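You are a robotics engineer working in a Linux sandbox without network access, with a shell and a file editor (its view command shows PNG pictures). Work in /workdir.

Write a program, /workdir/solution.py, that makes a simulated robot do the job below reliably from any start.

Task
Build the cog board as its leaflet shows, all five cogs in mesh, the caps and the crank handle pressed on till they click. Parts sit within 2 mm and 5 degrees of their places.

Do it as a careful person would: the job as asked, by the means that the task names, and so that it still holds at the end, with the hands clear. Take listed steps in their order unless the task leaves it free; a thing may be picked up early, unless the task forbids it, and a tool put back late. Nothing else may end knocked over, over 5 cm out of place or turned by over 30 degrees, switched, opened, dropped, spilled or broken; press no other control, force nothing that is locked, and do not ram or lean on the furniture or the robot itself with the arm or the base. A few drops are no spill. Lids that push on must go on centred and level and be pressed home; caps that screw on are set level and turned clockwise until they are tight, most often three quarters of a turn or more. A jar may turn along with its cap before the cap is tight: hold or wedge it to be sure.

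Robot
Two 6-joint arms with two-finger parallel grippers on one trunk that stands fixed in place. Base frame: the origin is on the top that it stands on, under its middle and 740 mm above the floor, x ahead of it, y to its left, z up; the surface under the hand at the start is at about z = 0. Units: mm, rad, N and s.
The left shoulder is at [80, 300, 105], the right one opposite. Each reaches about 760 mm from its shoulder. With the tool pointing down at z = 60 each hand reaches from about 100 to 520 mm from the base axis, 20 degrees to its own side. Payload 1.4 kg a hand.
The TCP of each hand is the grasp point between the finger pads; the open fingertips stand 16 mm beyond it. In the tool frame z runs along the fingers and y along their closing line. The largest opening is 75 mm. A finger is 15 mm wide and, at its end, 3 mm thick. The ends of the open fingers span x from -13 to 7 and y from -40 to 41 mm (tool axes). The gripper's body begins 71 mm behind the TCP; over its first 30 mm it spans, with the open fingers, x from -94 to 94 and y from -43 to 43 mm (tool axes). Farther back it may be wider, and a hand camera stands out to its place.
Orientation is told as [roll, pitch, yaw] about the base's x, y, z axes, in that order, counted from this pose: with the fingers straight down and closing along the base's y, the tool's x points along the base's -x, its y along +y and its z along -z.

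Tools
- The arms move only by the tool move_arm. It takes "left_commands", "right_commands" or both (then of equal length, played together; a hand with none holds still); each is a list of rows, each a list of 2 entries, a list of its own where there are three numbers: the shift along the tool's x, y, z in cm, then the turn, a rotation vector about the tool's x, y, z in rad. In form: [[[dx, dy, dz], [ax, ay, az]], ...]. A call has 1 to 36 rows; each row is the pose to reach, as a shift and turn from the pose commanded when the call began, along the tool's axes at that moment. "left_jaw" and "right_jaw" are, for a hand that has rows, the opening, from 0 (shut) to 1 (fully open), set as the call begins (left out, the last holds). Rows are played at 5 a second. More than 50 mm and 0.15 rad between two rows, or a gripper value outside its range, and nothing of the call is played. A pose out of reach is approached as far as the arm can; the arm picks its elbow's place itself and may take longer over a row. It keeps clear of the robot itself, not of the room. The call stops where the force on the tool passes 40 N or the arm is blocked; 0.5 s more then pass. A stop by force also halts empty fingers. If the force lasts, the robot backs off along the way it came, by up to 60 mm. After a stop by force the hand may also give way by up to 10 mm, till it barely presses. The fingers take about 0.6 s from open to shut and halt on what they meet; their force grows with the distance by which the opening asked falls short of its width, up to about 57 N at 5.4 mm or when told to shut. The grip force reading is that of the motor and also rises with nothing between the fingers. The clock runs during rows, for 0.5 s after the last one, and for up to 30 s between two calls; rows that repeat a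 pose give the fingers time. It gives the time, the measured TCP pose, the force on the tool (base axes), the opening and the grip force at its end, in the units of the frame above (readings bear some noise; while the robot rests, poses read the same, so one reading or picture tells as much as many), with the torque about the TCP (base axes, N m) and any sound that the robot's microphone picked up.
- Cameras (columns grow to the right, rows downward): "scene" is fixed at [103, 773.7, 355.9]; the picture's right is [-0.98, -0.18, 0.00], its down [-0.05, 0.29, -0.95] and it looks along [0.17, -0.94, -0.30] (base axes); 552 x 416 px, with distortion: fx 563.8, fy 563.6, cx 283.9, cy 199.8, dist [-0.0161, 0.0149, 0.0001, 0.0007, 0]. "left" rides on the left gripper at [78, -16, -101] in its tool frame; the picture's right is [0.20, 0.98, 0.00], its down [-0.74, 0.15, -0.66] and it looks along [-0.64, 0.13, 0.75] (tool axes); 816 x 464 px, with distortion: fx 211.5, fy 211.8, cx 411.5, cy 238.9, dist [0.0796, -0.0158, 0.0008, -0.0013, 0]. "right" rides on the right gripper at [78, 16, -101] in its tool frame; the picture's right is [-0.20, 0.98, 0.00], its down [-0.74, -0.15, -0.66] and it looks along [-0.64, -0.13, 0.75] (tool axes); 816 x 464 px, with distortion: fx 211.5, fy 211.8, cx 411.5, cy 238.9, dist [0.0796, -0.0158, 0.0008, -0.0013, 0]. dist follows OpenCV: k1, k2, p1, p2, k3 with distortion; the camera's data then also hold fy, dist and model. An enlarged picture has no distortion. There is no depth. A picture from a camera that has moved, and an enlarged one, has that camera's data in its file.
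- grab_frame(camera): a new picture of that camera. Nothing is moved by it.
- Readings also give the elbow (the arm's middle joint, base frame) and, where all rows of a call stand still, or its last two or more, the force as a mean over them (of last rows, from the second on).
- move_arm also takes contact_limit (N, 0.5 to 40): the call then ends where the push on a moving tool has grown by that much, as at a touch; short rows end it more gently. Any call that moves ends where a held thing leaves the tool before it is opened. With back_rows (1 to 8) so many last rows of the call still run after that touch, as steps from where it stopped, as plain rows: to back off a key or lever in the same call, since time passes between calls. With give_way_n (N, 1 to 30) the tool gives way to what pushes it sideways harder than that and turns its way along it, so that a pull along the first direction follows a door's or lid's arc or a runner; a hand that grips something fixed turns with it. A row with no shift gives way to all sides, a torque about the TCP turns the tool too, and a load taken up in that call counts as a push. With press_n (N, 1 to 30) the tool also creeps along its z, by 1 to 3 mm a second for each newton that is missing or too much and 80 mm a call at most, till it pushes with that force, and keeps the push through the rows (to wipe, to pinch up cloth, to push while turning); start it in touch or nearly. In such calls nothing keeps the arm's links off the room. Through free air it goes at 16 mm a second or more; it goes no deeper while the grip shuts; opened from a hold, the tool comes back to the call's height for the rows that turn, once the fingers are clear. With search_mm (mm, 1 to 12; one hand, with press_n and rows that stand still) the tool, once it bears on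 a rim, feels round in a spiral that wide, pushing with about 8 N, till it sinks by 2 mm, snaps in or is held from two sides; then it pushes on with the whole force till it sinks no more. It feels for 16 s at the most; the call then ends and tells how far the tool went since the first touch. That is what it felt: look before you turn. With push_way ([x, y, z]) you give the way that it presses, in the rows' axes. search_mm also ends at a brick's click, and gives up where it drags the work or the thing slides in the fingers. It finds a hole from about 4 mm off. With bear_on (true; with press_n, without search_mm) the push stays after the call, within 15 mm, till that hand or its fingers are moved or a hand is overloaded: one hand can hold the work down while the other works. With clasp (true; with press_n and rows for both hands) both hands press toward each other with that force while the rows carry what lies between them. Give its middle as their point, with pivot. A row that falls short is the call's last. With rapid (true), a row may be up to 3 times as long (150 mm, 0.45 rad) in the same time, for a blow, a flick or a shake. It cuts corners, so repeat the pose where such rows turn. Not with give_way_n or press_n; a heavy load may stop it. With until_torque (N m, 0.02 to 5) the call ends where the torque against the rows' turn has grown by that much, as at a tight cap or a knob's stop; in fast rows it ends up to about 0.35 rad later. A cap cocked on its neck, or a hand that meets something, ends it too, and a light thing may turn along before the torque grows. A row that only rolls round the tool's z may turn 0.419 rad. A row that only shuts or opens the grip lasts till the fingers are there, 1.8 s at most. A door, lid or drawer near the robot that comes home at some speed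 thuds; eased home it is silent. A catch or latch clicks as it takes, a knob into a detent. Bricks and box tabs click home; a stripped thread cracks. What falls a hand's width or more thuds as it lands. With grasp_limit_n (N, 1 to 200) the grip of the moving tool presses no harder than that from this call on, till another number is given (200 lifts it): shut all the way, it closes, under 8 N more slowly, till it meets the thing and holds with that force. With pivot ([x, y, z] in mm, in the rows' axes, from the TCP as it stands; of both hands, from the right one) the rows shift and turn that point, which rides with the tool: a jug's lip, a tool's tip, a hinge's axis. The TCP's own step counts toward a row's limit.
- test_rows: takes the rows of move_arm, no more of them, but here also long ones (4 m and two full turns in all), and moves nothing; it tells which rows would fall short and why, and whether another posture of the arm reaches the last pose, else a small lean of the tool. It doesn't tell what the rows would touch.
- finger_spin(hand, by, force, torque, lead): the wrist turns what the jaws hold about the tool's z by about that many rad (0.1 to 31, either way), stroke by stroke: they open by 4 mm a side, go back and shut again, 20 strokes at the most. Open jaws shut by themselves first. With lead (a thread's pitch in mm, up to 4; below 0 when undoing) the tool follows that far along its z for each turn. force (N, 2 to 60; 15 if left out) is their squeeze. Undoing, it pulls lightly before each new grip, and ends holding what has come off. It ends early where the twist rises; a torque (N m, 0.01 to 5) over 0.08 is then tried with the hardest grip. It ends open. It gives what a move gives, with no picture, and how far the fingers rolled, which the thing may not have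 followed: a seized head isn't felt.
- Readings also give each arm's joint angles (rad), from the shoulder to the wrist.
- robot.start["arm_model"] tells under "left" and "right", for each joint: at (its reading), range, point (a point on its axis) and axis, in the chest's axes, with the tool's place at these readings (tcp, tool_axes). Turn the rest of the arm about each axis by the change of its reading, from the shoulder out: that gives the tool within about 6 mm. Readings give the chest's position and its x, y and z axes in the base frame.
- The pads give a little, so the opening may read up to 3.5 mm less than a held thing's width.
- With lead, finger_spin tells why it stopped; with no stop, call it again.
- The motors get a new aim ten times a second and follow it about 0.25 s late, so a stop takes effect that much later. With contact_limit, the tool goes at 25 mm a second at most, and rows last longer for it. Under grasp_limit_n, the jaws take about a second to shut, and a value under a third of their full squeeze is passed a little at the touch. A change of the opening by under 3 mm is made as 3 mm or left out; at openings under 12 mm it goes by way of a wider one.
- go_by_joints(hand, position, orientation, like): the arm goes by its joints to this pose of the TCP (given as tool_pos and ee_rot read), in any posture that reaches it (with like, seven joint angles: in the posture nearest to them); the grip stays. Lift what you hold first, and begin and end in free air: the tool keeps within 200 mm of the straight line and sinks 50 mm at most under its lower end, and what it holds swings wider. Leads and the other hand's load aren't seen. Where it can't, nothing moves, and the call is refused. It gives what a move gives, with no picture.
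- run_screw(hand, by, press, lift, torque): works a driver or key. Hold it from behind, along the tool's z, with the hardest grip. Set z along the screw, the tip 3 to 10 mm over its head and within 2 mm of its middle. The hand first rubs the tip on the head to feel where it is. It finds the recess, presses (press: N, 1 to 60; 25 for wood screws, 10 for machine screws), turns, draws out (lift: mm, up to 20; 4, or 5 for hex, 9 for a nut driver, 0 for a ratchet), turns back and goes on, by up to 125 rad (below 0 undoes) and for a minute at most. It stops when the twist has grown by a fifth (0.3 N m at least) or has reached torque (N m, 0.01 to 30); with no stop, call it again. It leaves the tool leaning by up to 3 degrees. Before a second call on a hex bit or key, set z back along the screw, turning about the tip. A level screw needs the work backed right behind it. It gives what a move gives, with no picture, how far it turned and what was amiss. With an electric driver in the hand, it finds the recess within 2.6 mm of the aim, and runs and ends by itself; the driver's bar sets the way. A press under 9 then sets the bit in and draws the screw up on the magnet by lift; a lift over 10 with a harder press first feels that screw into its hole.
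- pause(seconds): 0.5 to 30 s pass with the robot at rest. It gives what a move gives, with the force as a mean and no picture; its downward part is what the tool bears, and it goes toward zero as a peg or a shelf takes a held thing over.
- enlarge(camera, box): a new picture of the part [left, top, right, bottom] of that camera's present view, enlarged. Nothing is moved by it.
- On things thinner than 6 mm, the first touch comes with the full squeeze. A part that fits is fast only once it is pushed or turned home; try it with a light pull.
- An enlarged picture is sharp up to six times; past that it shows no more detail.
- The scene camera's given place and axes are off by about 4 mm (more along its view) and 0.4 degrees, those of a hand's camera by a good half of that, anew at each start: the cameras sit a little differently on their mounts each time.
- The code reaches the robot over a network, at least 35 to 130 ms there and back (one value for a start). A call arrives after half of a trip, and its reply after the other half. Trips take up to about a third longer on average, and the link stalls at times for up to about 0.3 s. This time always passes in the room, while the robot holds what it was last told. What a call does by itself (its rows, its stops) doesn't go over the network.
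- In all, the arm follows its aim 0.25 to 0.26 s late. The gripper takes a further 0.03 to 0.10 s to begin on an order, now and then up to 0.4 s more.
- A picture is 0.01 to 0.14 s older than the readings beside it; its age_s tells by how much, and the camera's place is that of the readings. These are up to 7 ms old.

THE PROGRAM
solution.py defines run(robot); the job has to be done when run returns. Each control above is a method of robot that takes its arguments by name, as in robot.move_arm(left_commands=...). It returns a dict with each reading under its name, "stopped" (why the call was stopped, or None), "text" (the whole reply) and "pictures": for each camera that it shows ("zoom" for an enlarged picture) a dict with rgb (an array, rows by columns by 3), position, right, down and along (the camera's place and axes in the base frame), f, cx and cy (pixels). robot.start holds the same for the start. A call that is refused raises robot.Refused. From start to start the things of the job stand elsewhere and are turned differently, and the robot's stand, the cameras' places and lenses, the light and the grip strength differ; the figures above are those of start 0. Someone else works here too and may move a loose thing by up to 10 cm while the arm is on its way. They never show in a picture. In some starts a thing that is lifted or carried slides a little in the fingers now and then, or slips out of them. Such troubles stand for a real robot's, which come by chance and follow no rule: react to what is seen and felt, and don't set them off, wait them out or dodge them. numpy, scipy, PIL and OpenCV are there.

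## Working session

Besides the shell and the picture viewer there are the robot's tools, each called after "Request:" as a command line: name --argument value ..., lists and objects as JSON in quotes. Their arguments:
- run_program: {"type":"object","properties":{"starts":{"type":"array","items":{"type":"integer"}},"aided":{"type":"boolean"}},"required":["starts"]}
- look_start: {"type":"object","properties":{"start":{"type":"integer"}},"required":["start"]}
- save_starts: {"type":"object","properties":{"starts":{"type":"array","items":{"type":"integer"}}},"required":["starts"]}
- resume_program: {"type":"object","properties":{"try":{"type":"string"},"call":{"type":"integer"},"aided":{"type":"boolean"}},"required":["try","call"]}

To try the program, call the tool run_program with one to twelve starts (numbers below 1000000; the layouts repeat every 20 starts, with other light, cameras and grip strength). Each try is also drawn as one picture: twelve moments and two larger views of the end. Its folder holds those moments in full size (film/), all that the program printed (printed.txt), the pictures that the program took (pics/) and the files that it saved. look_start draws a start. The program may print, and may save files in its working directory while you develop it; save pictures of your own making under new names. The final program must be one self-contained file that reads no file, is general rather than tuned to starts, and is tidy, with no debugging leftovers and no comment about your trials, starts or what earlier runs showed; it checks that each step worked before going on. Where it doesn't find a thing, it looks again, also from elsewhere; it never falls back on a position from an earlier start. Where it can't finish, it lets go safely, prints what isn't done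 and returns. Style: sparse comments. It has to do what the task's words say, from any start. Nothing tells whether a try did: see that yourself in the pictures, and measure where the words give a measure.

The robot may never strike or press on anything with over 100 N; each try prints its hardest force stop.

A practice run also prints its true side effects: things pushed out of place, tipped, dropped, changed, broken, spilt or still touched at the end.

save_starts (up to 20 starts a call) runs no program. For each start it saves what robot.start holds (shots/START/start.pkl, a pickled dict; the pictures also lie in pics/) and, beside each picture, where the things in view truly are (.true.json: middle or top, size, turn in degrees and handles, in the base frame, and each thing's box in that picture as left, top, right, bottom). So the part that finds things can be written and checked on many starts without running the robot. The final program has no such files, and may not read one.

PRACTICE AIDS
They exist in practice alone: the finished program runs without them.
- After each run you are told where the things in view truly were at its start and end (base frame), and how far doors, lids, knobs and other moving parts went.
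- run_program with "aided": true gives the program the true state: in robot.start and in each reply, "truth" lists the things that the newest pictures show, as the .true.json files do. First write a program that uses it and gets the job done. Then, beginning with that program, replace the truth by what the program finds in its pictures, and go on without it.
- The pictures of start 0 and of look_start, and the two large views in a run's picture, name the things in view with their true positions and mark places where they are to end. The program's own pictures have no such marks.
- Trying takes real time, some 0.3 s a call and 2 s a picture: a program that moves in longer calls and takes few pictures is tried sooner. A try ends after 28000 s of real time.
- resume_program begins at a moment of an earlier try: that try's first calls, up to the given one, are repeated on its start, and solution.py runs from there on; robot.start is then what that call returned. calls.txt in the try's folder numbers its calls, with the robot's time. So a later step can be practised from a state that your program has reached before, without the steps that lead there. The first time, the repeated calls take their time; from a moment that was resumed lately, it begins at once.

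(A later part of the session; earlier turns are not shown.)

```bash
cd /workdir; sed -n 420,560p src/e_job.py; cat src/d_eyes.py; cat src/z_debug.py
```

```text
            self.press(arm, (6, 10))
            if not arm.snapped and arm.held[2, 3] > seat.level + 5:
                raise Setback("the %s missed its pin" % seat.name)
            self.press(arm, (13, 16, 19, 22, 25))
        seat.pose = spin(heading(inv(scene.board) @ arm.held), scene.goal(seat)[:3, 3])
        seat.done = arm.snapped and not kind.teeth
        self.withdraw(arm)
        if kind.teeth:
            views = [scene.wide(arm), scene.zoom(arm, apply(scene.place(seat), [0, 0, 12]), kind.radius + 25)]
            seat.done = scene.see_board(arm, views) and scene.see_seat(arm, views, seat)

    def slide_down(self, arm, seat):
        """Lowers a cog along its peg, rocking it if its teeth land on those of its neighbour."""
        rocks = [-0.26, 0.2, -0.14, 0.07]
        stalls = 0
        while arm.held[2, 3] > seat.level + 0.8:
            z = arm.held[2, 3]
            turn = rocks.pop() if stalls > 1 else 0.0
            self.lower(arm, max(z - 9, seat.level - 2.5), turn)
            stalls = stalls + 1 if z - arm.held[2, 3] < 0.7 else 0
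            if stalls and z < seat.level + 5:
                return
            if stalls > 1 and not (rocks and z < seat.level + DISC + 5):
                raise Setback("the %s does not go down its peg" % seat.name)

    def press(self, arm, forces):
        """Pushes harder and harder till a snap is heard."""
        for force in forces:
            if arm.snapped or not arm.synced:
                return
            try:
                arm.push(force)
            except Setback as trouble:
                print(trouble)
            note("press", force, (inv(self.scene.board) @ (arm.held if arm.load else arm.tool))[:3, 3], arm.force, _extra(arm.text))  #dbg

    def push_home(self, seat):
        """Presses a cap or the handle that is not yet home with the shut fingertips."""
        scene, kind = self.scene, seat.kind

        def tips(yaw, tilt):
            return tool_pose(apply(scene.place(seat), [0, 0, kind.height]), yaw, tilt) @ pose([0, 0, -TIP])

        obstacles = self.obstacles(seat)
        cost, arm, yaw, tilt = min(
            ((self.strain(arm, kind, tips(yaw, tilt), scene.place(seat), obstacles, 25) + 3 * abs(tilt), arm, yaw, tilt)
             for arm in self.arms for yaw in YAWS for tilt in (0, 0.15, -0.2)), key=lambda option: option[0])
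        if np.isinf(cost):
            raise Setback("the %s is out of reach" % seat.name)
        self.hover(arm, tips(yaw, tilt), 0)
        arm.snapped = False
        self.line_up(arm, seat, lambda: tips(yaw, tilt), [0.6, 0.6, 2, 0.02, 0.02, 0.1])
        self.press(arm, (5, 10, 15, 19, 23, 27, 30, 33, 36, 39, 42))
        seat.done = arm.snapped
        self.withdraw(arm)

    def inspect(self, seat):
        """Looks again at a cog that did not seem to sit right; if it does not, it counts as loose."""
        scene = self.scene
        for arm in sorted(self.arms, key=lambda arm: apart(scene.place(seat), pose(arm.base))):
            views = self.study_board(arm, scene.pegs[seat.peg, 1], 0)
            seat.done = bool(views) and scene.see_seat(arm, views, seat)
            if seat.done:
                return
        scene.things.append(Thing(seat.kind, scene.board @ seat.pose, 0.8))
        seat.pose = None

    # the whole job

    def advance(self, seat):
        """Takes the next step toward having a seat filled."""
        arm = self.active()
        if seat.pose is not None:
            (self.inspect if seat.kind.teeth else self.push_home)(seat)
        elif arm.load is None:
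            self.fetch(self.choose(seat), seat)
        elif arm.doubts > 1 or slant(arm.tool, arm.held) > MOST_SLANT or self.best_turn(arm, seat)[0] > 15:
            self.set_down(arm, seat)
        else:
            self.put_on(arm, seat)

    def recover(self, arm):
        """Brings an arm back into free air and finds out whether it still holds its load."""
        if arm.load:
            arm.grip(0)
            if not arm.holds(arm.load):
                print("the %s has slipped out" % arm.load.name)
                arm.load = None
        if not arm.load:
            arm.grip(max(arm.width + 5, 34))
        arm.back_off()
        self.station(arm, np.clip(-arm.sign * np.degrees(arm.q[0]), -55, 70))

    def persist(self, step, done, setbacks):
        """Repeats a step till done() holds, or too much has gone wrong."""
        for _ in range(3 * setbacks):
            if done() or not setbacks:
                break
            try:
                for arm in self.arms:
                    if self.troubled and arm not in self.parked:
                        self.recover(arm)
                self.troubled = False
                step()
            except (Setback, self.robot.Refused, np.linalg.LinAlgError) as trouble:
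                print(trouble)
                note("SETBACK", trouble)  #dbg
                self.troubled, setbacks = True, setbacks - 1
                self.tried, self.failed = [], self.failed + self.tried
        return done()

    def let_go(self):
        arm = self.active()
        if arm.load:
            self.set_down(arm)
        for arm in self.arms:
            self.park(arm)

    def stand_clear(self):
        return self.persist(self.let_go, lambda: len(self.parked) == 2, 4)

    def build(self):
        seats = self.scene.seats
        if self.persist(self.survey, lambda: self.far > 0, 3):
            for seat in seats:
                note("=====", seat.name)  #dbg
                if not self.persist(lambda: self.advance(seat), lambda: seat.done, 8):
                    if seat.kind.teeth or not self.stand_clear():
                        break
        self.stand_clear()
        return [seat.name for seat in seats if not seat.done]


def run(robot):
    missing = Job(robot).build()
    print("Not done: " + ", ".join(missing) if missing else "The cog board is built.")


# ---------------------------------------------------------------- what is where

class Thing:
    """A loose part as last seen."""

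    def __init__(self, kind, T, score):
        self.kind, self.pose, self.score, self.sightings = kind, T, score, 1

    @property
    def belief(self):
        """Far sightings count less: the leaflet behind the board shows the parts too."""
        return self.score + 0.08 * min(self.sightings - 1, 2) - max(self.pose[0, 3] - 470, 0) / 300


class Seat:
    """A place on the board; `pose` is that of the part in it, in the board's frame."""

    def __init__(self, kind, peg, level, entry):
        self.kind, self.peg, self.level = kind, peg, level
        self.depth = entry - level
        self.lift = self.depth + 22
        self.exact = kind is COGS[0]
        self.name = kind.name if kind is not CAP else "cap over the " + COGS[peg].name
        self.pose, self.done = None, False


class Scene:
    """Keeps track of the board and the parts through the hand cameras."""

    def __init__(self, robot, arms):
        self.robot, self.arms = robot, arms
        self.tracker = Tracker(arms)
        self.pegs, self.peg_doubt = None, None
        self.things, self.overviews, self.lost = [], [], set()
        self.seats = [Seat(kind, k, BOARD_TOP, STUD_TOP) for k, kind in enumerate(COGS)]
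        self.seats += [Seat(CAP, k, SHOULDER, STUD_TOP) for k in range(5)]
        self.seats.append(Seat(HANDLE, 0, BOARD_TOP + 12, BOARD_TOP + PIN_TOP))

    @property
    def board(self):
        return self.tracker.board

    def filled(self):
        return [seat for seat in self.seats if seat.pose is not None]

    def ground(self, p):
        on_board = self.board is not None and (np.abs(apply(inv(self.board), p)[:2]) < BOARD_HALF).all()
        return BOARD_TOP if on_board else 2.0

    def goal(self, seat):
        """Where a seat's part belongs on the board; cogs turned to mesh, the crank as in the leaflet."""
        if seat.kind is HANDLE:
            return pose(np.r_[apply(self.seats[0].pose, [CRANK, 0, 0])[:2], seat.level])
        phase = -PI / 2
        if seat.kind.teeth and seat.peg:
            mate = self.seats[seat.peg - 1]
            line = bearing(self.pegs[seat.peg] - self.pegs[mate.peg])
            phase = line + PI + (PI - wrap((heading(mate.pose) - line) * mate.kind.teeth)) / seat.kind.teeth
        return spin(phase, np.r_[self.pegs[seat.peg], seat.level])

    def place(self, seat):
        return self.board @ self.goal(seat)

    # pictures

    def wide(self, arm):
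        return self.take(arm, self.robot.grab_frame(camera=arm.side)["pictures"][arm.side])

    def zoom(self, arm, centre, radius):
        """An enlarged picture of a ball round a point of the room."""
        lens = self.robot.start["pictures"][arm.side]
        X = apply(inv(arm.camera), centre)
        x = X[:2] / max(X[2], 30)
        u = x * (1 + lens["dist"][0] * min(x @ x, 2)) * lens["f"] + [lens["cx"], lens["cy"]]
        size = np.array(lens["rgb"].shape[1::-1])
        half = size / 2 / np.clip(size[1] / 2 / (radius * lens["f"] / max(X[2], 30) * np.sqrt(1 + x @ x)), 1.5, 5)
        u = np.clip(u, half, size - half)
        box = [int(v) for v in np.r_[np.ceil(u - half), u + half]]
        return self.take(arm, self.robot.enlarge(camera=arm.side, box=box)["pictures"]["zoom"])

    def take(self, arm, picture):
        arm.arrive(camera_pose(picture) @ inv(arm.told_mount), arm.q)
        self.tracker.arm_moved(arm)
        return View(picture, arm.gain)

    def blockers(self, arm, board=None, but=None):
        """Convex bodies that may hide things from this camera."""
        tool = inv(arm.mount)
        out = [(planes, tool @ T) for planes, T in hand_hulls(arm.width)]
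        if arm.load is not None and but is not arm:
            out += [(planes, tool @ arm.grasp) for planes in arm.load.hulls]
        if self.board is not None:
            board = inv(arm.camera) @ self.board if board is None else board
            out += [(planes, board @ seat.pose) for seat in self.filled() if seat is not but for planes in seat.kind.hulls]
        return out

    def covered(self, arm, view):
        mask = hand_mask(view, inv(arm.mount), arm.width)
        if arm.load is not None:
            mask |= arm.load.mesh.mask(view, inv(arm.mount) @ arm.grasp)
        return mask

    def calibrate(self, arm, view):
        """Corrects the camera's place on the hand from the fingers' outline."""
        T = inv(arm.mount)
        roots = hull([(x, y, z) for x in (-100, 8) for y in (-90, 90) for z in (-70, -38)])
        fit = Fit([view], [(Mesh(*[solid[1:] for solid in fingers(arm.width)]), "dark")], T, arm.mount_doubt,
                  [(roots, T)], [6, 4, 2.5, 1.5, 1, 0.7])
        note("mount", arm.side, fit.quality, fit.seen, between(arm.told_mount, inv(fit.pose)))  #dbg
        snap("mount", [view], [(Mesh(*fingers(arm.width)), fit.pose)])  #dbg
        if fit.quality > 0.4:
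            arm.mount, arm.mount_doubt = inv(fit.pose), fit.covariance + np.diag([0.3] * 3 + [0] * 3) ** 2

    # the board

    def fit_board(self, arm, views):
        T, H, covariance = self.tracker.predict(arm, arm.joints)
        doubt = np.sqrt(np.trace(covariance[:3, :3]) + 200 ** 2 * np.trace(covariance[3:, 3:]))
        reaches = [r for r in (70, 50, 50, 40, 28, 20, 14, 10, 6, 3.5, 2, 1.2, 0.8) if r < max(2.2 * doubt, 7)]
        layers = BOARD + ([] if self.pegs is None else [(Mesh(*[lathe(PEG, p, 20) for p in self.pegs]), None)])
        fit = Fit(views, layers, T, covariance, self.blockers(arm, T), reaches)
        share = (fit.agree + 3) / (fit.seen + 3)
        fit.good = (fit.agree[0] > 60 and share[0] > 0.7 and share[1] > 0.3 and share[-1] > 0.3 and fit.surprise < 9
                    and np.trace(fit.covariance[:3, :3]) < 3 ** 2)
        fit.accept = lambda: self.tracker.update(arm, arm.joints, H, covariance, fit)
        note("board", arm.side, fit.good, fit.agree, fit.seen, "doubt %.1f surprise %.1f" % (doubt, fit.surprise), np.sqrt(np.diag(fit.covariance))[:3])  #dbg
        return fit

    def see_board(self, arm, views):
        """Updates the board's pose, searching for it anew if it is not where it was."""
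        tracker = self.tracker
        before = tracker.board, tracker.P.copy()
        fit = None
        if self.board is not None:
            for shift in (0.2, 5):
                tracker.loosen_board(shift, shift / 150)
                fit = self.fit_board(arm, views)
                if fit.good:
                    break
        if fit is None or not fit.good:
            tries = []
            for T in guess_board(views[0], arm.camera, self.covered(arm, views[0])):
                tracker.reset_board(T)
                fit = self.fit_board(arm, views)
                if fit.good and (fit.agree[1] > 15 or fit.agree[2:].sum() > 80):
                    tries.append((fit, tracker.board))
            if not tries:
                tracker.board, tracker.P = before
                snap("noboard", views, [] if fit is None else [(m, fit.pose) for m, _ in BOARD])  #dbg
                return False
            fit, tracker.board = max(tries, key=lambda t: 2 * t[0].agree.sum() - t[0].seen.sum())
        fit.accept()
        if self.pegs is not None:
            self.refine_pegs(views, fit.pose, self.blockers(arm))
        return True

    def refine_pegs(self, views, board, blockers):
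        found = np.zeros(5, bool)
        for k, peg in enumerate(self.pegs):
            T = board @ pose(np.r_[peg, 0])
            fit = Fit(views, [(PEG_MESH, None)], T, spread(T, [1, 1, 0.05, 1e-4, 1e-4, 1e-4]), blockers, [2, 1.2, 0.8])
            if fit.agree[0] > 15 and fit.quality > 0.5:
                axes = board[:3, :2]
                noise = np.linalg.inv(axes.T @ fit.information[:3, :3] @ axes + 0.1 * np.eye(2)) + 0.2 ** 2 * np.eye(2)
                doubt = self.peg_doubt[k] + 0.2 ** 2 * np.eye(2)
                gain = doubt @ np.linalg.inv(doubt + noise)
                self.pegs[k] = peg + gain @ ((inv(board) @ fit.pose)[:2, 3] - peg)
                self.peg_doubt[k], found[k] = doubt - gain @ doubt, True
        return found

    def measure_pegs(self, shots):
        """Finds the pegs in enlarged pictures of the board; true if all five are confirmed."""
        self.pegs = find_pegs([shot[:3] for shot in shots])
        self.peg_doubt = np.array([np.eye(2)] * 5)
        found = sum(self.refine_pegs([view], T, blockers).astype(int) for view, T, _, blockers in shots)
        links = norm(np.diff(self.pegs, axis=0), axis=1)
        note("pegs", self.pegs.ravel(), links, found)  #dbg
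        for view, T, _, blockers in shots: snap("pegs", [view], [(PEG_MESH, T @ pose(np.r_[p, 0])) for p in self.pegs])  #dbg
        if found.min() < 2 or np.abs(links - LINKS_BETWEEN_PEGS).max() > 1.5:
            self.pegs = None
        return self.pegs is not None

    # the parts

    def find(self, view, camera, covered, kind, attitudes=None):
        """Loose parts of a kind in a picture; once one has been lost, also those that have fallen over."""
        lost, board = kind in self.lost, inv(camera) @ self.board
        known = [(seat.kind.mesh, board @ seat.pose) for seat in self.filled() if seat.kind is kind or not lost]
        for mesh, T in known + [(STRIP, board)] * (kind.colour == "red"):
            covered = covered | cv2.dilate(mesh.mask(view, T), BRUSH)
        return find_parts(view, camera, covered, kind, self.ground, attitudes or kind.upright + kind.fallen * lost)

    def spot_things(self, arm, joints, view, covered):
        for kind in filter(self.wanted, KINDS):
            for score, T in self.find(view, arm.model(joints) @ arm.mount, covered, kind):
                same = [t for t in self.things if t.kind is kind and apart(t.pose, T) < 25]
                if not same:
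                    self.things.append(Thing(kind, T, score))
                    continue
                same[0].sightings += score > 0.65 and apart(same[0].pose, T) < 12
                if score > same[0].score:
                    same[0].pose, same[0].score = T, score
        view.masks.clear()

    def wanted(self, kind):
        return sum(seat.kind is kind and seat.pose is None for seat in self.seats)

    def best(self, kind, least=0.72):
        """The likeliest sightings, at most as many as there are such parts left."""
        found = [t for t in self.things if t.kind is kind and t.belief > least]
        return sorted(found, key=lambda t: -t.belief)[:self.wanted(kind)]

    def measure(self, arm, views, kind, T, sigma, reaches, but=None):
        """Fits a part near the pose T of the room; gives the fit and the pose."""
        T = inv(arm.camera) @ T
        fit = Fit(views, kind.layers, T, spread(T, sigma), self.blockers(arm, but=but), reaches)
        snap(kind.colour, views, [(kind.mesh, fit.pose)], self.blockers(arm, but=but))  #dbg
        note("measure", kind.name, "%.2f" % fit.quality, fit.seen, (arm.camera @ fit.pose)[:3, 3], "lean %.1f" % np.degrees(lean(arm.camera @ fit.pose)), np.sqrt(np.diag(fit.covariance))[:3])  #dbg
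        return fit, arm.camera @ fit.pose

    def see_thing(self, arm, thing):
        """Looks closely at a loose part and updates its pose; false if it is not about."""
        kind, view = thing.kind, self.wide(arm)
        covered = self.covered(arm, view)
        self.spot_things(arm, arm.joints, view, covered)
        self.things.remove(thing)
        found = [(apart(T, thing.pose) - 60 * score, T) for score, T in self.find(view, arm.camera, covered, kind)
                 if apart(T, thing.pose) < 140]
        for _, T in sorted(found, key=lambda f: f[0])[:2]:
            close = self.zoom(arm, apply(T, [0, 0, kind.height / 2]), max(kind.radius, kind.height / 2) + 14)
            fit, T = self.study_thing(arm, close, kind, T)
            if fit.quality > 0.65:
                thing.pose = arm.camera @ turn_to_pin(close, fit.pose) if kind is COGS[0] else T
                thing.score = 1 + fit.quality
                self.things = [t for t in self.things
                               if t.kind is not kind or self.wanted(kind) > 1 and apart(t.pose, T) > 18] + [thing]
                return True
        return False

    def study_thing(self, arm, view, kind, near):
        """Fits a loose part as standing upright or, if that explains the picture badly, as fallen."""
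        def guesses(attitudes, within):
            found = self.find(view, arm.camera, self.covered(arm, view), kind, list(attitudes))
            return sorted((T for _, T in found if apart(T, near) < within), key=lambda T: apart(T, near))[:1]

        start = (guesses(kind.upright, 12) + [near])[0]
        best = self.measure(arm, [view], kind, start, [5, 5, 4, 0.015, 0.015, 0.1], [4, 2.5, 1.5, 1, 0.7])
        least = max(best[0].quality + 0.08, 0.75)
        for group in np.array_split(kind.fallen, 4) if least < 0.95 else []:
            for start in guesses(group, kind.height + 12):
                fit, T = self.measure(arm, [view], kind, start, [10] * 3 + [0.2] * 3, [5, 5, 4, 4, 3, 3, 2, 1.5, 1, 0.7])
                if fit.quality > least:
                    best, least = (fit, T), fit.quality
        return best

    def see_load(self, arm, views):
        """Updates how the part sits in the fingers."""
        kind, tool = arm.load, inv(arm.mount)
        start = squared(arm.grasp)
        for loose, reaches in ((1, [3, 2, 1.2, 0.8, 0.6]), (3, [9, 6, 4, 2.5, 1.5, 1, 0.6])):
            sigma = np.array([1.2 * loose, 0.5, 1.2 * loose, 0.008, 0.015 * loose ** 2, 0.03 * loose])
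            fit = Fit(views, kind.layers, tool @ start, spread(tool, sigma), self.blockers(arm, but=arm), reaches, margin=0.6)
            note("load", kind.name, "%.2f" % fit.quality, fit.seen, "surprise %.1f" % fit.surprise, between(arm.grasp, arm.mount @ fit.pose) * [1, 1, 1, 57, 57, 57], np.sqrt(np.diag(fit.covariance))[:3])  #dbg
            if fit.quality > 0.7 and fit.surprise < 4:
                break
        snap("load", views, [(kind.mesh, fit.pose)], self.blockers(arm, but=arm))  #dbg
        if fit.quality > 0.55:
            arm.grasp = arm.mount @ fit.pose
        arm.doubts = 0 if fit.quality > 0.55 else arm.doubts + 1
        return not arm.doubts

    def see_seat(self, arm, views, seat):
        """Measures the part in a seat; true if it is down and level. A cog's turn is updated."""
        fit, T = self.measure(arm, views, seat.kind, self.board @ seat.pose,
                              [0.6, 0.6, 2, 0.02, 0.02, 0.1], [3.5, 2, 1.2, 0.8], but=seat)
        if seat.exact:
            T = arm.camera @ turn_to_pin(views[-1], fit.pose, 1.0)
        T = inv(self.board) @ T
        off = T[:3, 3] - self.goal(seat)[:3, 3]
        note("seat", seat.name, off, "lean %.1f turn %.1f" % (np.degrees(lean(T)), np.degrees(wrap(heading(T) - heading(seat.pose)))))  #dbg
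        good = fit.quality > 0.55 and norm(off[:2]) < 2 and abs(off[2]) < 3 and lean(T) < 0.08
        if good:
            seat.pose = spin(heading(T), np.r_[T[:2, 3], seat.level])
        return good


import pickle as _pk, os as _os, time as _tm
_D = dict(n=0, t=0.0, calls=[], log=[], k=0, save=True, fits=[])
np.set_printoptions(precision=2, suppress=True, linewidth=250)
def note(*a):
    line = "[%d %.0fs] " % (_D["n"], _D["t"]) + " ".join(("%.2f" % x if isinstance(x, float) else str(x)) for x in a)
    if not _D["log"] or line != _D["log"][-1]: _D["log"].append(line)
def _extra(text): return [l for l in text.split("\n") if not l.startswith(("left_", "right_", "chest", "time_s", "left joints", "right joints"))]
def trace(arm, reply, part):
    if _extra(reply["text"]) or reply["stopped"]: note("REPLY", reply["stopped"], _extra(reply["text"]), arm.width)
def snap(name, views, items, blockers=()):
    if not _D["save"]: return
    v = views[-1]; im = np.clip(v.image, 0, 255).astype(np.uint8)[..., ::-1].copy()
    for mesh, T in items:
        P, u, n = mesh.outline(v, T)
        for p in u[~hidden(apply(T, P), blockers, 0.6)]: cv2.circle(im, tuple(int(x) for x in np.round(p * 16)), 10, (255, 0, 255) if name in ("load", "white", "yellow", "green") else (255, 255, 0), -1, cv2.LINE_AA, 4)
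    _D["k"] += 1; cv2.imwrite("d%03d_%02d_%s.jpg" % (_D["n"], _D["k"] % 100, name), im, [cv2.IMWRITE_JPEG_QUALITY, 88])
_view_init, _fit_init = View.__init__, Fit.__init__
def _vi(s, picture, *a, **k):
    s.src = picture.get("src"); _view_init(s, picture, *a, **k)
def _fi(s, views, layers, prior, covariance, blockers, reaches, **k):
    _fit_init(s, views, layers, prior, covariance, blockers, reaches, **k)
    import sys
    f = sys._getframe(1)
    if _D["save"]: _D["fits"].append(dict(n=_D["n"], who=f.f_code.co_name, by=f.f_back.f_code.co_name, views=[v.src for v in views], colours=[c for _, c in layers], meshes=[m.__dict__ for m, _ in layers], prior=prior, cov=covariance, blockers=blockers, reaches=reaches, kw=k, pose=s.pose, quality=s.quality))
View.__init__, Fit.__init__ = _vi, _fi
class record:
    def __init__(s, r): s.r = r; s.start = r.start; s.Refused = r.Refused; _D["start"] = r.start
    def __getattr__(s, name):
        def call(**kw):
            out = getattr(s.r, name)(**kw); _D["n"] += 1; _D["t"] = out.get("time_s", _D["t"])
            keep = {k: v for k, v in out.items() if k != "pictures"}
            for c, p in out.get("pictures", {}).items(): p["src"] = (_D["n"] - 1, c, kw.get("camera"))
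            keep["pictures"] = {c: {**{k: v for k, v in p.items() if k != "rgb"}, "png": cv2.imencode(".png", p["rgb"])[1] if _D["save"] else None} for c, p in out.get("pictures", {}).items()}
            _D["calls"].append((name, kw, keep)); return out
        return call
_run = run
def run(robot):
    try: _run(record(robot))
    finally:
        if _D["save"]:
            open("log.txt", "w").write("\n".join(_D["log"]) + "\n")
            _pk.dump((_D["start"], _D["calls"]), open("rec.pkl", "wb"))
            _pk.dump(_D["fits"], open("fits.pkl", "wb"))
            print("calls", _D["n"], "cpu %.0f" % _tm.process_time())

import json as _js, re as _re
def _scenario():
    try: return _js.load(open("/workdir/dev/test.json")).get(_re.search(r"start(\d+)", _os.getcwd()).group(1), {})
    except Exception: return {}
_S = _scenario()
_put_on, _set_down, _press, _job_init = Job.put_on, Job.set_down, Job.press, Job.__init__
def _ji(s, robot):
    _job_init(s, robot); print("scenario", _S) if _S else None
def _po(s, arm, seat):
    k = str(s.scene.seats.index(seat)); d = _S.get("drop", {}).pop(k, None)
    if d:
        share, height, tilt, yaw = d[:4]
        start, goal = arm.held, s.scene.place(seat)
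        p = start[:3, 3] * (1 - share) + goal[:3, 3] * share + np.r_[d[4:6] or [0, 0], 0]; p[2] = height
        a = bearing(p - arm.base) + yaw
        for t in (tilt, tilt * .8, tilt * .6, 0):
            T = pose(p, rot([-np.sin(a) * -t, np.cos(a) * -t, 0]) @ arm.tool[:3, :3] @ np.eye(3))
            T = pose(p, rot(np.array([-np.sin(a), np.cos(a), 0]) * -t) @ rot([0, 0, bearing(p - arm.base) - bearing(arm.tool[:3, 3] - arm.base)]) @ arm.tool[:3, :3])
            if arm.solve(T) is not None: break
        arm.travel(T, s.height(arm)); note("TESTDROP", seat.name, p, t)
        arm.grip(75); arm.grip(0)
        raise Setback("test drop")
    _D["seat"] = k
    return _put_on(s, arm, seat)
def _pr(s, arm, forces):
    if arm.load and _D.get("seat") in _S.get("weak", []): forces = [3] if forces[0] < 10 else []
    return _press(s, arm, forces)
Job.put_on, Job.press, Job.__init__ = _po, _pr, _ji
_see_seat = Scene.see_seat
def _ss(s, arm, views, seat):
    k = str(s.seats.index(seat))
    if _S.get("blind", {}).get(k, 0) > 0 and not seat.done:
        _S["blind"][k] -= 1; note("TESTBLIND", seat.name); return False
    return _see_seat(s, arm, views, seat)
Scene.see_seat = _ss
```

```bash
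cd /workdir; cat src/b_vision.py; cat dev/build.sh; cat dev/test.json; cat dev/ed.py
```

```text
# ---------------------------------------------------------------- shapes

def ring(r, z, centre=(0, 0), n=36):
    a = np.arange(n) * 2 * PI / n
    return np.c_[centre[0] + r * np.cos(a), centre[1] + r * np.sin(a), np.full(n, float(z))]


def lathe(profile, centre=(0, 0), n=36):
    return np.array([ring(r, z, centre, n) for r, z in profile])


def slab(half_x, half_y, z0, z1, fillet, y=0.0):
    rings = []
    for a in np.array([0, 1, 2, 2, 3, 4]) * PI / 4:
        r = max(fillet * np.sin(a), 0.01)
        z = (z0 + fillet if len(rings) < 3 else z1 - fillet) - fillet * np.cos(a)
        edge = []
        for k, signs in enumerate([(1, 1), (-1, 1), (-1, -1), (1, -1)]):
            t = PI / 2 * (k + np.arange(4) / 3)
            edge += list(np.multiply(signs, [half_x - fillet, half_y - fillet]) + r * np.c_[np.cos(t), np.sin(t)])
        edge = np.array(edge) + [0, y]
        ahead = np.roll(edge, -1, 0)
        points = [p + (q - p) * s for k, (p, q) in enumerate(zip(edge, ahead))
                  for s in (np.arange(16) / 16 if k % 4 == 3 else [0])]
        rings.append(np.c_[points, np.full(len(points), z)])
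    return np.array(rings)


def gear(teeth):
    pitch = 2.5 * teeth
    root = pitch - 6.1
    flank = [(np.sqrt(root ** 2 - 3.35 ** 2), 3.35), (pitch + 0.3, 3.12), (pitch + 4.4, 1.08)]
    tooth = [(x, -y, 0) for x, y in flank] + [(x, y, 0) for x, y in flank[::-1]]
    tooth.append((root * np.cos(PI / teeth), root * np.sin(PI / teeth), 0))
    edge = np.vstack([apply(spin(2 * PI * k / teeth), tooth) for k in range(teeth)])
    return np.array([edge - [0, 0, 0.3], edge + [0, 0, DISC]])


def hull(points):
    planes = ConvexHull(np.reshape(points, (-1, 3))).equations
    return np.unique(planes.round(4), axis=0)


class Mesh:
    """Closed solids, each given as a stack of rings."""

    def __init__(self, *solids):
        points, quads, edges, normals, spots, self.lids = [], [], [], [], [], []
        first = face = 0
        for solid in solids:
            m, n, _ = solid.shape
            flat = solid.reshape(-1, 3)
            index = first + np.arange(m * n).reshape(m, n)
            ahead = np.roll(index, -1, 1)
            quad = np.stack([index[:-1], ahead[:-1], ahead[1:], index[1:]], -1).reshape(-1, 4)
            corner = flat[quad - first]
            normals += [np.cross(corner[:, 2] - corner[:, 0], corner[:, 3] - corner[:, 1]), [[0, 0, -1], [0, 0, 1]]]
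            spots += [corner.mean(1), [solid[0, 0], solid[-1, 0]]]
            side = face + np.arange((m - 1) * n).reshape(m - 1, n)
            face += side.size + 2
            tier = np.vstack([np.full(n, face - 2), side, np.full(n, face - 1)])
            edges += [np.stack([index, ahead, tier[1:], tier[:-1]], -1).reshape(-1, 4),
                      np.stack([index[:-1], index[1:], np.roll(side, 1, 1), side], -1).reshape(-1, 4)]
            points.append(flat)
            quads.append(quad)
            self.lids += [index[0], index[-1]]
            first += m * n
        self.points, self.quads, self.edges, self.normals, self.spots = map(
            np.vstack, (points, quads, edges, normals, spots))

    def mask(self, view, T):
        out = np.zeros(view.valid.shape, np.uint8)
        X = apply(T, self.points)
        u = np.round(np.clip(view.pixels(X), -5000, 5000) * 16).astype(np.int32)
        ahead = X[:, 2] > 10
        for quad in u[self.quads[ahead[self.quads].all(1)]]:
            cv2.fillConvexPoly(out, quad, 1, 8, 4)
        for lid in self.lids:
            if ahead[lid].sum() > 2:
                cv2.fillPoly(out, [u[lid[ahead[lid]]]], 1, 8, 4)
        return out

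    def outline(self, view, T):
        """Model points along the silhouette, with their pixels and outward normals."""
        front = ((inv(T)[:3, 3] - self.spots) * self.normals).sum(1) > 0
        X = apply(T, self.points)
        u = view.pixels(X)
        e = self.edges[front[self.edges[:, 2]] != front[self.edges[:, 3]]]
        e = e[(X[e[:, :2], 2] > 20).all(1) & (view.inside(u[e[:, :2]], -300)).all(1)]
        along = u[e[:, 1]] - u[e[:, 0]]
        length = norm(along, axis=1) + 1e-9
        run = np.r_[0, np.cumsum(length)]
        marks = np.arange(1.5, run[-1], 3.0)
        k = np.searchsorted(run, marks) - 1
        share = ((marks - run[k]) / length[k])[:, None]
        P = self.points[e[k, 0]] * (1 - share) + self.points[e[k, 1]] * share
        n = along[k, ::-1] * [-1, 1] * (np.where(front[e[k, 2]], 1, -1) / length[k])[:, None]
        u = view.pixels(apply(T, P))
        keep = view.inside(u, 5) & (pick(view.valid, u) > 0)
        if keep.any():
            own = self.mask(view, T)
            keep &= (pick(own, u + 2 * n) == 0) & (pick(own, u + 4 * n) == 0)
        return P[keep], u[keep], n[keep]


class Kind:
    """A sort of part: its looks, its bulk and where the fingertips take it."""

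    def __init__(self, name, colour, mesh, bulk, width, tips, teeth=0):
        self.name, self.colour, self.width, self.tips, self.teeth = name, colour, width, tips, teeth
        self.mesh, self.bulk = mesh, bulk
        self.layers = [(mesh, colour)]
        self.hulls = [hull(lathe([(r, z0), (r, z1)], (x, 0), 12)) for x, r, z0, z1 in bulk]
        self.radius = max(b[1] for b in bulk)
        self.height = max(b[3] for b in bulk)
        self.upright = [rot([0, 0, k * PI / 3 / teeth]) for k in range(6)] if teeth else [np.eye(3)]
        self.fallen = [rot(angle * axis) @ turn for axis in ring(1, 0, n=8 if teeth else 16)
                       for angle in ((0.25, 0.55) if teeth else (PI / 2,)) for turn in self.upright[::2]]
        if self.height < 2 * self.radius and not teeth:
            self.fallen.append(DOWN)

    def stands(self, T):
        """Whether the part ends on its base when it is let go in this pose."""
        return lean(T) < 0.75 * np.arctan(2 * self.radius / self.height)

    def at_rest(self, T):
        return spin(heading(T), T[:3, 3]) if self.stands(T) else T


def cog(colour, teeth, pin=False):
    solids = [gear(teeth), lathe([(11, DISC), (11, 24.8), (10.6, 25.2)])]
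    bulk = [(0, 2.5 * teeth + 4.5, 0, 12), (0, 11.3, 12, 26)] + [(CRANK, 3.6, 12, PIN_TOP)] * pin
    return Kind(colour + " cog", colour, Mesh(*solids), bulk, 22.0, 14.0, teeth)


def fingers(width):
    solids = []
    for side in (1, -1):
        rings = []
        for z, front, back, thick, inner in FINGER:
            P = np.array([(front, inner, z), (front, inner + thick, z),
                          (back, inner + min(thick, 4), z), (back, inner, z)])
            P[:, 1] = side * (P[:, 1] + width / 2)
            rings.append(P[::side])
        solids.append(np.array(rings))
    return solids


def hand_hulls(width):
    return [(PALM_HULL, np.eye(4))] + [(planes, pose([0, side * width / 2, 0]))
                                       for side, planes in FINGER_HULLS]


TIP = 15.3
FINGER = [(-62, 6.6, -87, 24, 3), (-45, 6.57, -58.4, 18.4, 2.96),
          (-11.75, 6.37, -29.2, 6.93, 0.73), (14.85, 6.36, -5.15, 3.08, -0.17)]
FINGER_HULLS = [(side, hull(solid[k:k + 2])) for side, solid in zip((1, -1), fingers(0)) for k in range(3)]
PALM_HULL = hull([(x, y, z) for x in (-96, 25) for y in (-52, 52) for z in (-200, -60)])

DISC, CRANK, PIN_TOP = 10.7, 26.4, 22.6
BOARD_TOP, SHOULDER, STUD_TOP = 21.0, 48.3, 57.6
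BOARD_HALF = np.array([75.0, 165.0])
PEG = [(5, BOARD_TOP), (5, 47.4), (4.2, SHOULDER), (3.35, SHOULDER + 0.01), (3.35, 56), (1.75, STUD_TOP)]
PEG_MESH = Mesh(lathe(PEG, n=20))
STRIP = Mesh(slab(65.1, 7.5, 20, 24.6, 1.2, 152.5))
BOARD = [(Mesh(slab(*BOARD_HALF, 3, BOARD_TOP, 3.1)), "board"), (STRIP, "red")]
COGS = [cog("red", 16, True), cog("yellow", 8), cog("blue", 14), cog("green", 10), cog("orange", 12)]
CAP = Kind("cap", "white", Mesh(lathe([(10, 0), (10, 12.45), (6, 16.6)])), [(0, 10, 0, 16.5)], 20.0, 3.0)
HANDLE = Kind("handle", "purple", Mesh(lathe([(7.6, 0), (7.6, 12.4), (9, 23.7), (9, 41.7), (6, 46)])),
              [(0, 9, 0, 46)], 18.0, 27.0)
KINDS = COGS + [CAP, HANDLE]
LINKS_BETWEEN_PEGS = [2.5 * (a.teeth + b.teeth) + 1 for a, b in zip(COGS, COGS[1:])]


# ---------------------------------------------------------------- pictures

# hue, hue tolerance, least and most saturation, least value
COLOURS = {"wood": (34, 15, 0.25, 0.72, 0.25), "red": (358, 14, 0.42, 1, 0.14),
           "yellow": (50, 10, 0.5, 1, 0.2), "blue": (213, 14, 0.42, 1, 0.2),
           "green": (110, 28, 0.35, 1, 0.12), "orange": (21, 10, 0.64, 1, 0.2),
           "purple": (275, 25, 0.26, 1, 0.1), "dark": (0, 200, -1, 0.2, -1)}
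BRUSH = np.ones((5, 5), np.uint8)


def pick(image, u):
    return image[np.clip(np.rint(u[..., 1]).astype(int), 0, image.shape[0] - 1),
                 np.clip(np.rint(u[..., 0]).astype(int), 0, image.shape[1] - 1)]


def white_balance(picture):
    """Gains that make the gripper's body, always in view, a neutral grey."""
    image = cv2.GaussianBlur(picture["rgb"].astype(np.float32), (0, 0), 1.5)
    grey = np.median(image[370:450, 350:460].reshape(-1, 3), 0) + 1e-3
    return (grey.mean() / grey * (52 / grey.mean()) ** 0.6).astype(np.float32)


def camera_pose(picture):
    axes = np.c_[picture["right"], picture["down"], picture["along"]]
    return pose(picture["position"], Rotation.from_matrix(axes).as_matrix())


class View:
    """An undistorted, colour-balanced picture."""

    def __init__(self, picture, gain):
        self.f, self.centre = picture["f"], np.array([picture["cx"], picture["cy"]]) - 0.5
        rgb = picture["rgb"]
        self.size = np.array(rgb.shape[1::-1])
        self.valid = np.ones(rgb.shape[:2], np.uint8)
        if "dist" in picture:
            K = [np.array([[self.f, 0, self.centre[0]], [0, fy, self.centre[1]], [0, 0, 1]])
                 for fy in (picture["fy"], self.f)]
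            maps = cv2.initUndistortRectifyMap(K[0], np.array(picture["dist"]), None, K[1],
                                               rgb.shape[1::-1], cv2.CV_32FC1)
            rgb = cv2.remap(rgb, *maps, cv2.INTER_CUBIC)
            y, x = np.indices(rgb.shape[:2])
            near = np.hypot(x - self.centre[0], y - self.centre[1]) < 1.85 * self.f
            self.valid = (near & self.inside(np.dstack(maps), 2)).astype(np.uint8)
        self.image = cv2.GaussianBlur(rgb.astype(np.float32), (0, 0), 0.7) * gain
        self.hsv = cv2.split(cv2.cvtColor(self.image / 255, cv2.COLOR_RGB2HSV))
        self.masks = {}

    def pixels(self, X):
        return X[..., :2] / np.maximum(X[..., 2:], 1e-3) * self.f + self.centre

    def ray(self, u):
        return np.r_[(u - self.centre) / self.f, 1]

    def inside(self, u, margin):
        return ((u >= margin) & (u < self.size - margin)).all(-1)

    def mask(self, colour):
        if colour not in self.masks:
            h, s, v = self.hsv
            if colour == "board":
                found = self.mask("wood") + self.mask("red") > 0
            elif colour == "white":
                r, g, b = cv2.split(self.image)
                found = (s < 0.17) & (v > 0.4) & (r + b > 1.87 * g) & ((b < 1.13 * r) | (v > 0.75))
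            else:
                hue, spread, low, high, value = COLOURS[colour]
                glare = np.clip(v - 0.65, 0, 0.35)
                found = (np.abs((h - hue + 180) % 360 - 180) < spread) & (s > low * (1 - glare)) & (s <= high) & (v > value)
                if colour == "dark":
                    found &= v < 0.38
            self.masks[colour] = (found & (self.valid > 0)).astype(np.float32)
        return self.masks[colour]

    def slope(self, blur=0):
        """How fast the colour changes, in shares of the brightness per pixel."""
        image = np.log(self.image + 20)
        image = cv2.GaussianBlur(image, (0, 0), blur) if blur else image
        return np.sqrt((cv2.Sobel(image, -1, 1, 0) ** 2 + cv2.Sobel(image, -1, 0, 1) ** 2).sum(2)) / 8

    def edges(self, u, n, reach, colour, lenient=False):
        """Offsets along n to the nearest edge of that colour, and which were found."""
        t = np.arange(-reach - 3, reach + 3.01, 0.5)
        grid = (u[:, None] + n[:, None] * t[:, None]).astype(np.float32)

        def across(image):
            return cv2.remap(image, grid[..., 0], grid[..., 1], cv2.INTER_LINEAR, borderMode=cv2.BORDER_REPLICATE)

        line, t = across(self.image), t[6:-6]
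        slope = norm(line[:, 7:-5] - line[:, 5:-7], axis=2)
        own = across(self.mask(colour or "wood"))
        if colour:
            drop = np.clip(own[:, 1:-11] - own[:, 11:-1], 0, 1)
            score = np.minimum(slope, 25) * np.maximum(drop, 0.45 * lenient) + 0.02 * slope * (drop > 0.4)
        else:
            score = slope * own[:, 2:-10] * 0.7
        peak = np.zeros(slope.shape, bool)
        peak[:, 1:-1] = (slope[:, 1:-1] >= slope[:, :-2]) & (slope[:, 1:-1] > slope[:, 2:])
        score = score * peak * np.exp(-0.7 * (t / reach) ** 2)
        i, k = np.arange(len(u)), np.clip(score.argmax(1), 1, len(t) - 2)
        a, b, c = slope[i, k - 1], slope[i, k], slope[i, k + 1]
        offset = t[k] + 0.25 * np.clip((a - c) / np.minimum(a - 2 * b + c, -1e-6), -1, 1)
        return offset, (score[i, k] > 2.5) & (pick(self.valid, u + n * (offset[:, None] + 3)) > 0)


def hidden(X, blockers, margin):
    """Which points (camera frame) lie behind any of the convex blockers."""
    out = np.zeros(len(X), bool)
    for planes, T in blockers:
        normals = planes[:, :3] @ T[:3, :3].T
        room = margin + normals @ T[:3, 3] - planes[:, 3]
        rate = X @ normals.T
        with np.errstate(divide="ignore", invalid="ignore"):
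            t = room / rate
        enter = np.where(rate < 0, t, 0).max(1)
        leave = np.where(rate > 0, t, 1).min(1)
        out |= enter < np.minimum(leave, 1)
    return out


class Fit:
    """Pose of a model in the camera frame from its silhouette edges, given a prior."""

    def __init__(self, views, layers, prior, covariance, blockers, reaches, start=None, margin=1.0):
        self.pose = prior if start is None else start
        belief = np.linalg.inv(covariance)
        for reach in reaches:
            matches, seen = self.match(views, layers, blockers, reach, margin)
            P, u, n, f, layer = matches
            for _ in range(3):
                X = apply(self.pose, P)
                miss = ((X[:, :2] / X[:, 2:] - u) * n).sum(1) * X[:, 2]
                pull = np.c_[n, -(X[:, :2] * n).sum(1) / X[:, 2]]
                J = np.c_[pull, np.cross(X - self.pose[:3, 3], pull)]
                pixel = X[:, 2] / f
                scale = np.maximum(reach / 4, 0.35 * pixel)
                weight = 1 / (1 + (miss / scale) ** 2) / ((0.6 * pixel) ** 2 + 0.04 + (reach / 3) ** 2)
                self.information = J.T @ (J * weight[:, None])
                self.pose = nudge(self.pose, -np.linalg.solve(
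                    self.information + belief, J.T @ (weight * miss) + belief @ between(prior, self.pose)))
        agree = np.abs(miss) < 0.3 + 0.6 * pixel
        self.seen = seen
        self.agree = np.bincount(layer[agree], minlength=len(layers))
        self.quality = self.agree.sum() / (seen.sum() + 5)
        self.covariance = np.linalg.inv(self.information + belief)
        shift = between(prior, self.pose)
        self.surprise = np.sqrt(shift @ belief @ shift)

    def match(self, views, layers, blockers, reach, margin):
        found, seen = [np.zeros((0, 9))], np.zeros(len(layers), int)
        for view in views:
            for k, (mesh, colour) in enumerate(layers):
                if colour is None and reach > 2.5:
                    continue
                P, u, n = mesh.outline(view, self.pose)
                X = apply(self.pose, P)
                free = ~hidden(X, blockers, margin)
                if not free.any():
                    continue
                P, u, n = P[free], u[free], n[free]
                span = np.clip(reach * view.f / np.median(X[free, 2]), 1.5, 45)
                offset, ok = view.edges(u, n, span, colour, reach < 2.2)
                u = (u + n * offset[:, None] - view.centre) / view.f
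                found.append(np.c_[P, u, n, np.full(len(P), view.f), np.full(len(P), k)][ok])
                seen[k] += len(P)
        found = np.vstack(found)
        return (found[:, :3], found[:, 3:5], found[:, 5:7], found[:, 7], found[:, 8].astype(int)), seen


# ---------------------------------------------------------------- finding things

def spread(T, sigma):
    """Covariance of a pose whose uncertainties are given along the axes of T."""
    A = np.kron(np.eye(2), T[:3, :3]) * sigma
    return A @ A.T


def hand_mask(view, tool, width):
    palm = np.array([[(25, -52, z), (25, 52, z), (-96, 52, z), (-96, -52, z)] for z in (-125, -60)], float)
    return cv2.dilate(Mesh(palm, *fingers(width)).mask(view, tool), BRUSH)


def guess_board(view, camera, covered):
    """Rough poses of the board, from a top view of the wood-coloured area."""
    cell = 5.0
    x, y = np.mgrid[0:620:cell, -650:650:cell]
    X = apply(inv(camera), np.dstack([x, y, np.full(x.shape, 17.0)]))
    u = view.pixels(X)
    known = (X[..., 2] > 0) & view.inside(u, 0) & (pick(view.valid, u) > 0) & (pick(covered, u) == 0)
    wood, red = (pick(view.mask(colour), u) * known for colour in ("wood", "red"))
    parts = sum(pick(view.mask(kind.colour), u) for kind in KINDS) > 0
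    other = (known & ~parts & (wood == 0)).astype(np.float32)
    offsets = np.dstack(np.mgrid[-42:43, -42:43]) * cell
    found = []
    for yaw in np.arange(60) * PI / 30:
        p = offsets @ rot([0, 0, yaw])[:2, :2]
        out = (np.abs(p) - BOARD_HALF).max(2)
        inside, rim = out < 0, (out > 5) & (out < 25)
        strip = (np.abs(p[..., 0]) < 68) & (np.abs(p[..., 1] - 153) < 12)
        score = sum(cv2.filter2D(image, -1, kernel.astype(np.float32), borderType=cv2.BORDER_CONSTANT)
                    for image, kernel in ((wood, inside - 2.0 * rim - strip), (other, 0.5 * rim - inside), (red, 3 * strip)))
        k = score.argmax()
        found.append((score.flat[k], spin(yaw, [x.flat[k], y.flat[k], 0])))
    score, best = max(found, key=lambda f: f[0])
    return [best, best @ spin(PI)] if score > 400 else []


def find_pegs(shots):
    """The five pegs in the board's frame, from (view, board pose, covered pixels) triples."""
    x, y = np.mgrid[-55:55:0.6, -150:140:0.6]
    spots = np.dstack([x, y, np.zeros(x.shape)])
    total, count = np.zeros(x.shape), np.zeros(x.shape)
    marks = [(a, r, z) for a in (90, -90) for r, z in ((5, 25), (5, 31), (5, 37), (5, 43), (5, 47), (3.3, 55))]
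    marks += [(a, 3.3, 56.3) for a in (-45, 0, 45)] + [(a, 5, BOARD_TOP) for a in (135, 180, 225)]
    for view, T, covered in shots:
        away = (spots - inv(T)[:3, 3]) * [1, 1, 0]
        away /= norm(away, axis=2, keepdims=True)
        slope = view.slope()
        slope = slope / (slope + 0.05)
        scale = view.f / T[2, 3]
        ridge = cv2.GaussianBlur(slope, (0, 0), max(0.2 * scale, 0.4)) - cv2.GaussianBlur(slope, (0, 0), max(scale, 2))
        usable = cv2.erode((view.mask("wood") + view.mask("orange") > 0) & (1 - covered), BRUSH)
        for angle, r, z in marks:
            u = view.pixels(apply(T, spots + away @ rot([0, 0, np.radians(angle)]).T * r + [0, 0, z])).astype(np.float32)
            ok = view.inside(u, 3) & (pick(usable, u) > 0)
            total += ok * cv2.remap(ridge, u[..., 0], u[..., 1], cv2.INTER_LINEAR)
            count += ok
    score = (total / (count + 10)).astype(np.float32)
    peaks = np.flatnonzero(score == cv2.dilate(score, BRUSH))
    peaks = peaks[np.argsort(-score.flat[peaks])[:120]]
    places, worth = np.c_[x.flat[peaks], y.flat[peaks]], score.flat[peaks]
    step = places[:, None] - places
    chains, value = [[k] for k in range(len(peaks))], worth
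    for link in LINKS_BETWEEN_PEGS:
        options = value[:, None] - 0.003 * (norm(step, axis=2) - link) ** 2 - 9 * (step[..., 1] < 10)
        chains = [chains[j] + [k] for k, j in enumerate(options.argmax(0))]
        value = options.max(0) + worth
    return places[chains[value.argmax()]]


def overlap(a, b):
    return (a & b).sum() / max((a | b).sum(), 1)


def centroid(mask):
    m = cv2.moments(mask.astype(np.uint8), True)
    return np.array([m["m10"], m["m01"]]) / max(m["m00"], 1)


def lay_on(view, camera, u, height):
    """Where a pixel's ray meets a level plane."""
    ray = camera[:3, :3] @ view.ray(u)
    return camera[:3, 3] + ray * (height - camera[2, 3]) / min(ray[2], -1e-3)


def find_parts(view, camera, covered, kind, ground, attitudes):
    """(score, pose) of each patch of colour that has the outline of such a part in one of these attitudes."""
    clear = (view.valid > 0) & (covered == 0)
    colour = ((view.mask(kind.colour) > 0) & clear).astype(np.uint8)
    colour = cv2.morphologyEx(colour, cv2.MORPH_CLOSE, np.ones((3, 3), np.uint8))
    _, labels, stats, middles = cv2.connectedComponentsWithStats(colour)
    centre = np.array([0, 0, 0.45 * kind.height])
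    found = []
    for k in np.flatnonzero(stats[1:, 4] > 25) + 1:
        level = ground(lay_on(view, camera, middles[k], centre[2]))
        p = lay_on(view, camera, middles[k], level + centre[2])
        size = stats[k, 4] * (apply(inv(camera), p)[2] / view.f) ** 2 / (4 * kind.radius * max(kind.radius, centre[2]))
        if not (0 < p[0] < 580 and abs(p[1]) < 720 and 0.15 < size < 3):
            continue
        patch, tries, shift = labels == k, [], np.zeros(3)
        for R in attitudes:
            height = level - ((kind.mesh.points - centre) @ R[2]).min()
            p = lay_on(view, camera, middles[k], height)
            for _ in range(3 if not tries else 1 if R[2, 2] > 0.999 else 2):
                T = pose(p + shift - R @ centre, R)
                whole = kind.mesh.mask(view, inv(camera) @ T) > 0
                shown = whole & clear
                if shown.any():
                    shift = shift + p - lay_on(view, camera, centroid(shown), height)
            tries.append((overlap(shown, patch) * min(0.3 + shown.sum() / (whole.sum() + 1), 1), T))
        score, T = max(tries, key=lambda t: t[0])
        if score > 0.45:
            found.append((score, T))
    return found


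def turn_to_pin(view, T, trust=0.0):
    """The red cog's pose turned by whole teeth so that its x axis runs through the pin."""
    turns = [T @ spin(k * PI / 8) for k in range(16)]
    probe = [(CRANK + dx, dy, z) for dx in (-1.5, 1.5) for dy in (-1.5, 1.5) for z in (15, 17.5, 20)]
    wood = view.mask("wood") - 0.5 * view.mask("red")
    scores = [pick(wood, view.pixels(apply(turn, probe))).mean() for turn in turns]
    scores[0] += trust
    note("pin", np.argmax(scores), np.sort(scores)[-3:])  #dbg
    return turns[np.argmax(scores)]
#!/bin/bash
cd /workdir
if [ "$1" = final ]; then cat src/[a-y]_*.py | grep -v '#dbg$' > solution.py; else cat src/[a-z]_*.py > solution.py; fi
python3 -m py_compile solution.py && wc -l solution.py
{"100": {"drop": {"1": [0.0, 65, 0, 0], "5": [0.0, 55, 0, 0], "10": [0.0, 75, 0, 0]}, "weak": ["6", "10"]},
 "101": {"drop": {"6": [0.0, 90, 1.1, 0], "10": [0.0, 100, 0.8, 0]}, "blind": {"2": 1}},
 "102": {"drop": {"2": [0.35, 115, 0, 0], "8": [0.3, 110, 1.1, 1.57], "10": [0.3, 120, 0.8, -1.57]}},
 "103": {"drop": {"3": [0.6, 115, 0, 0], "7": [0.8, 110, 0.3, 0]}, "weak": ["9"]},
 "104": {"drop": {"4": [0.75, 115, 0, 0], "9": [0.2, 110, 1.2, -1.0], "10": [0.6, 125, 0.3, 0]}},
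 "105": {"drop": {"0": [0.55, 115, 0, 0], "5": [0.3, 100, 1.2, 0.7]}, "blind": {"3": 3}}}
def sub(f,a,b,n=1):
    f='/workdir/src/'+{'a':'a_geom','b':'b_vision','c':'c_arm','d':'d_eyes','e':'e_job','z':'z_debug'}[f]+'.py'
    s=open(f).read(); assert a in s,(f,a); assert n==0 or s.count(a)==1,('many',a); open(f,'w').write(s.replace(a,b))
def between_(f,a,b,new):
    f='/workdir/src/'+{'a':'a_geom','b':'b_vision','c':'c_arm','d':'d_eyes','e':'e_job','z':'z_debug'}[f]+'.py'
    s=open(f).read(); assert s.count(a)==1,('count',s.count(a),a); i=s.index(a); j=s.index(b,i+len(a)) if b else len(s); open(f,'w').write(s[:i]+new+s[j:])
```

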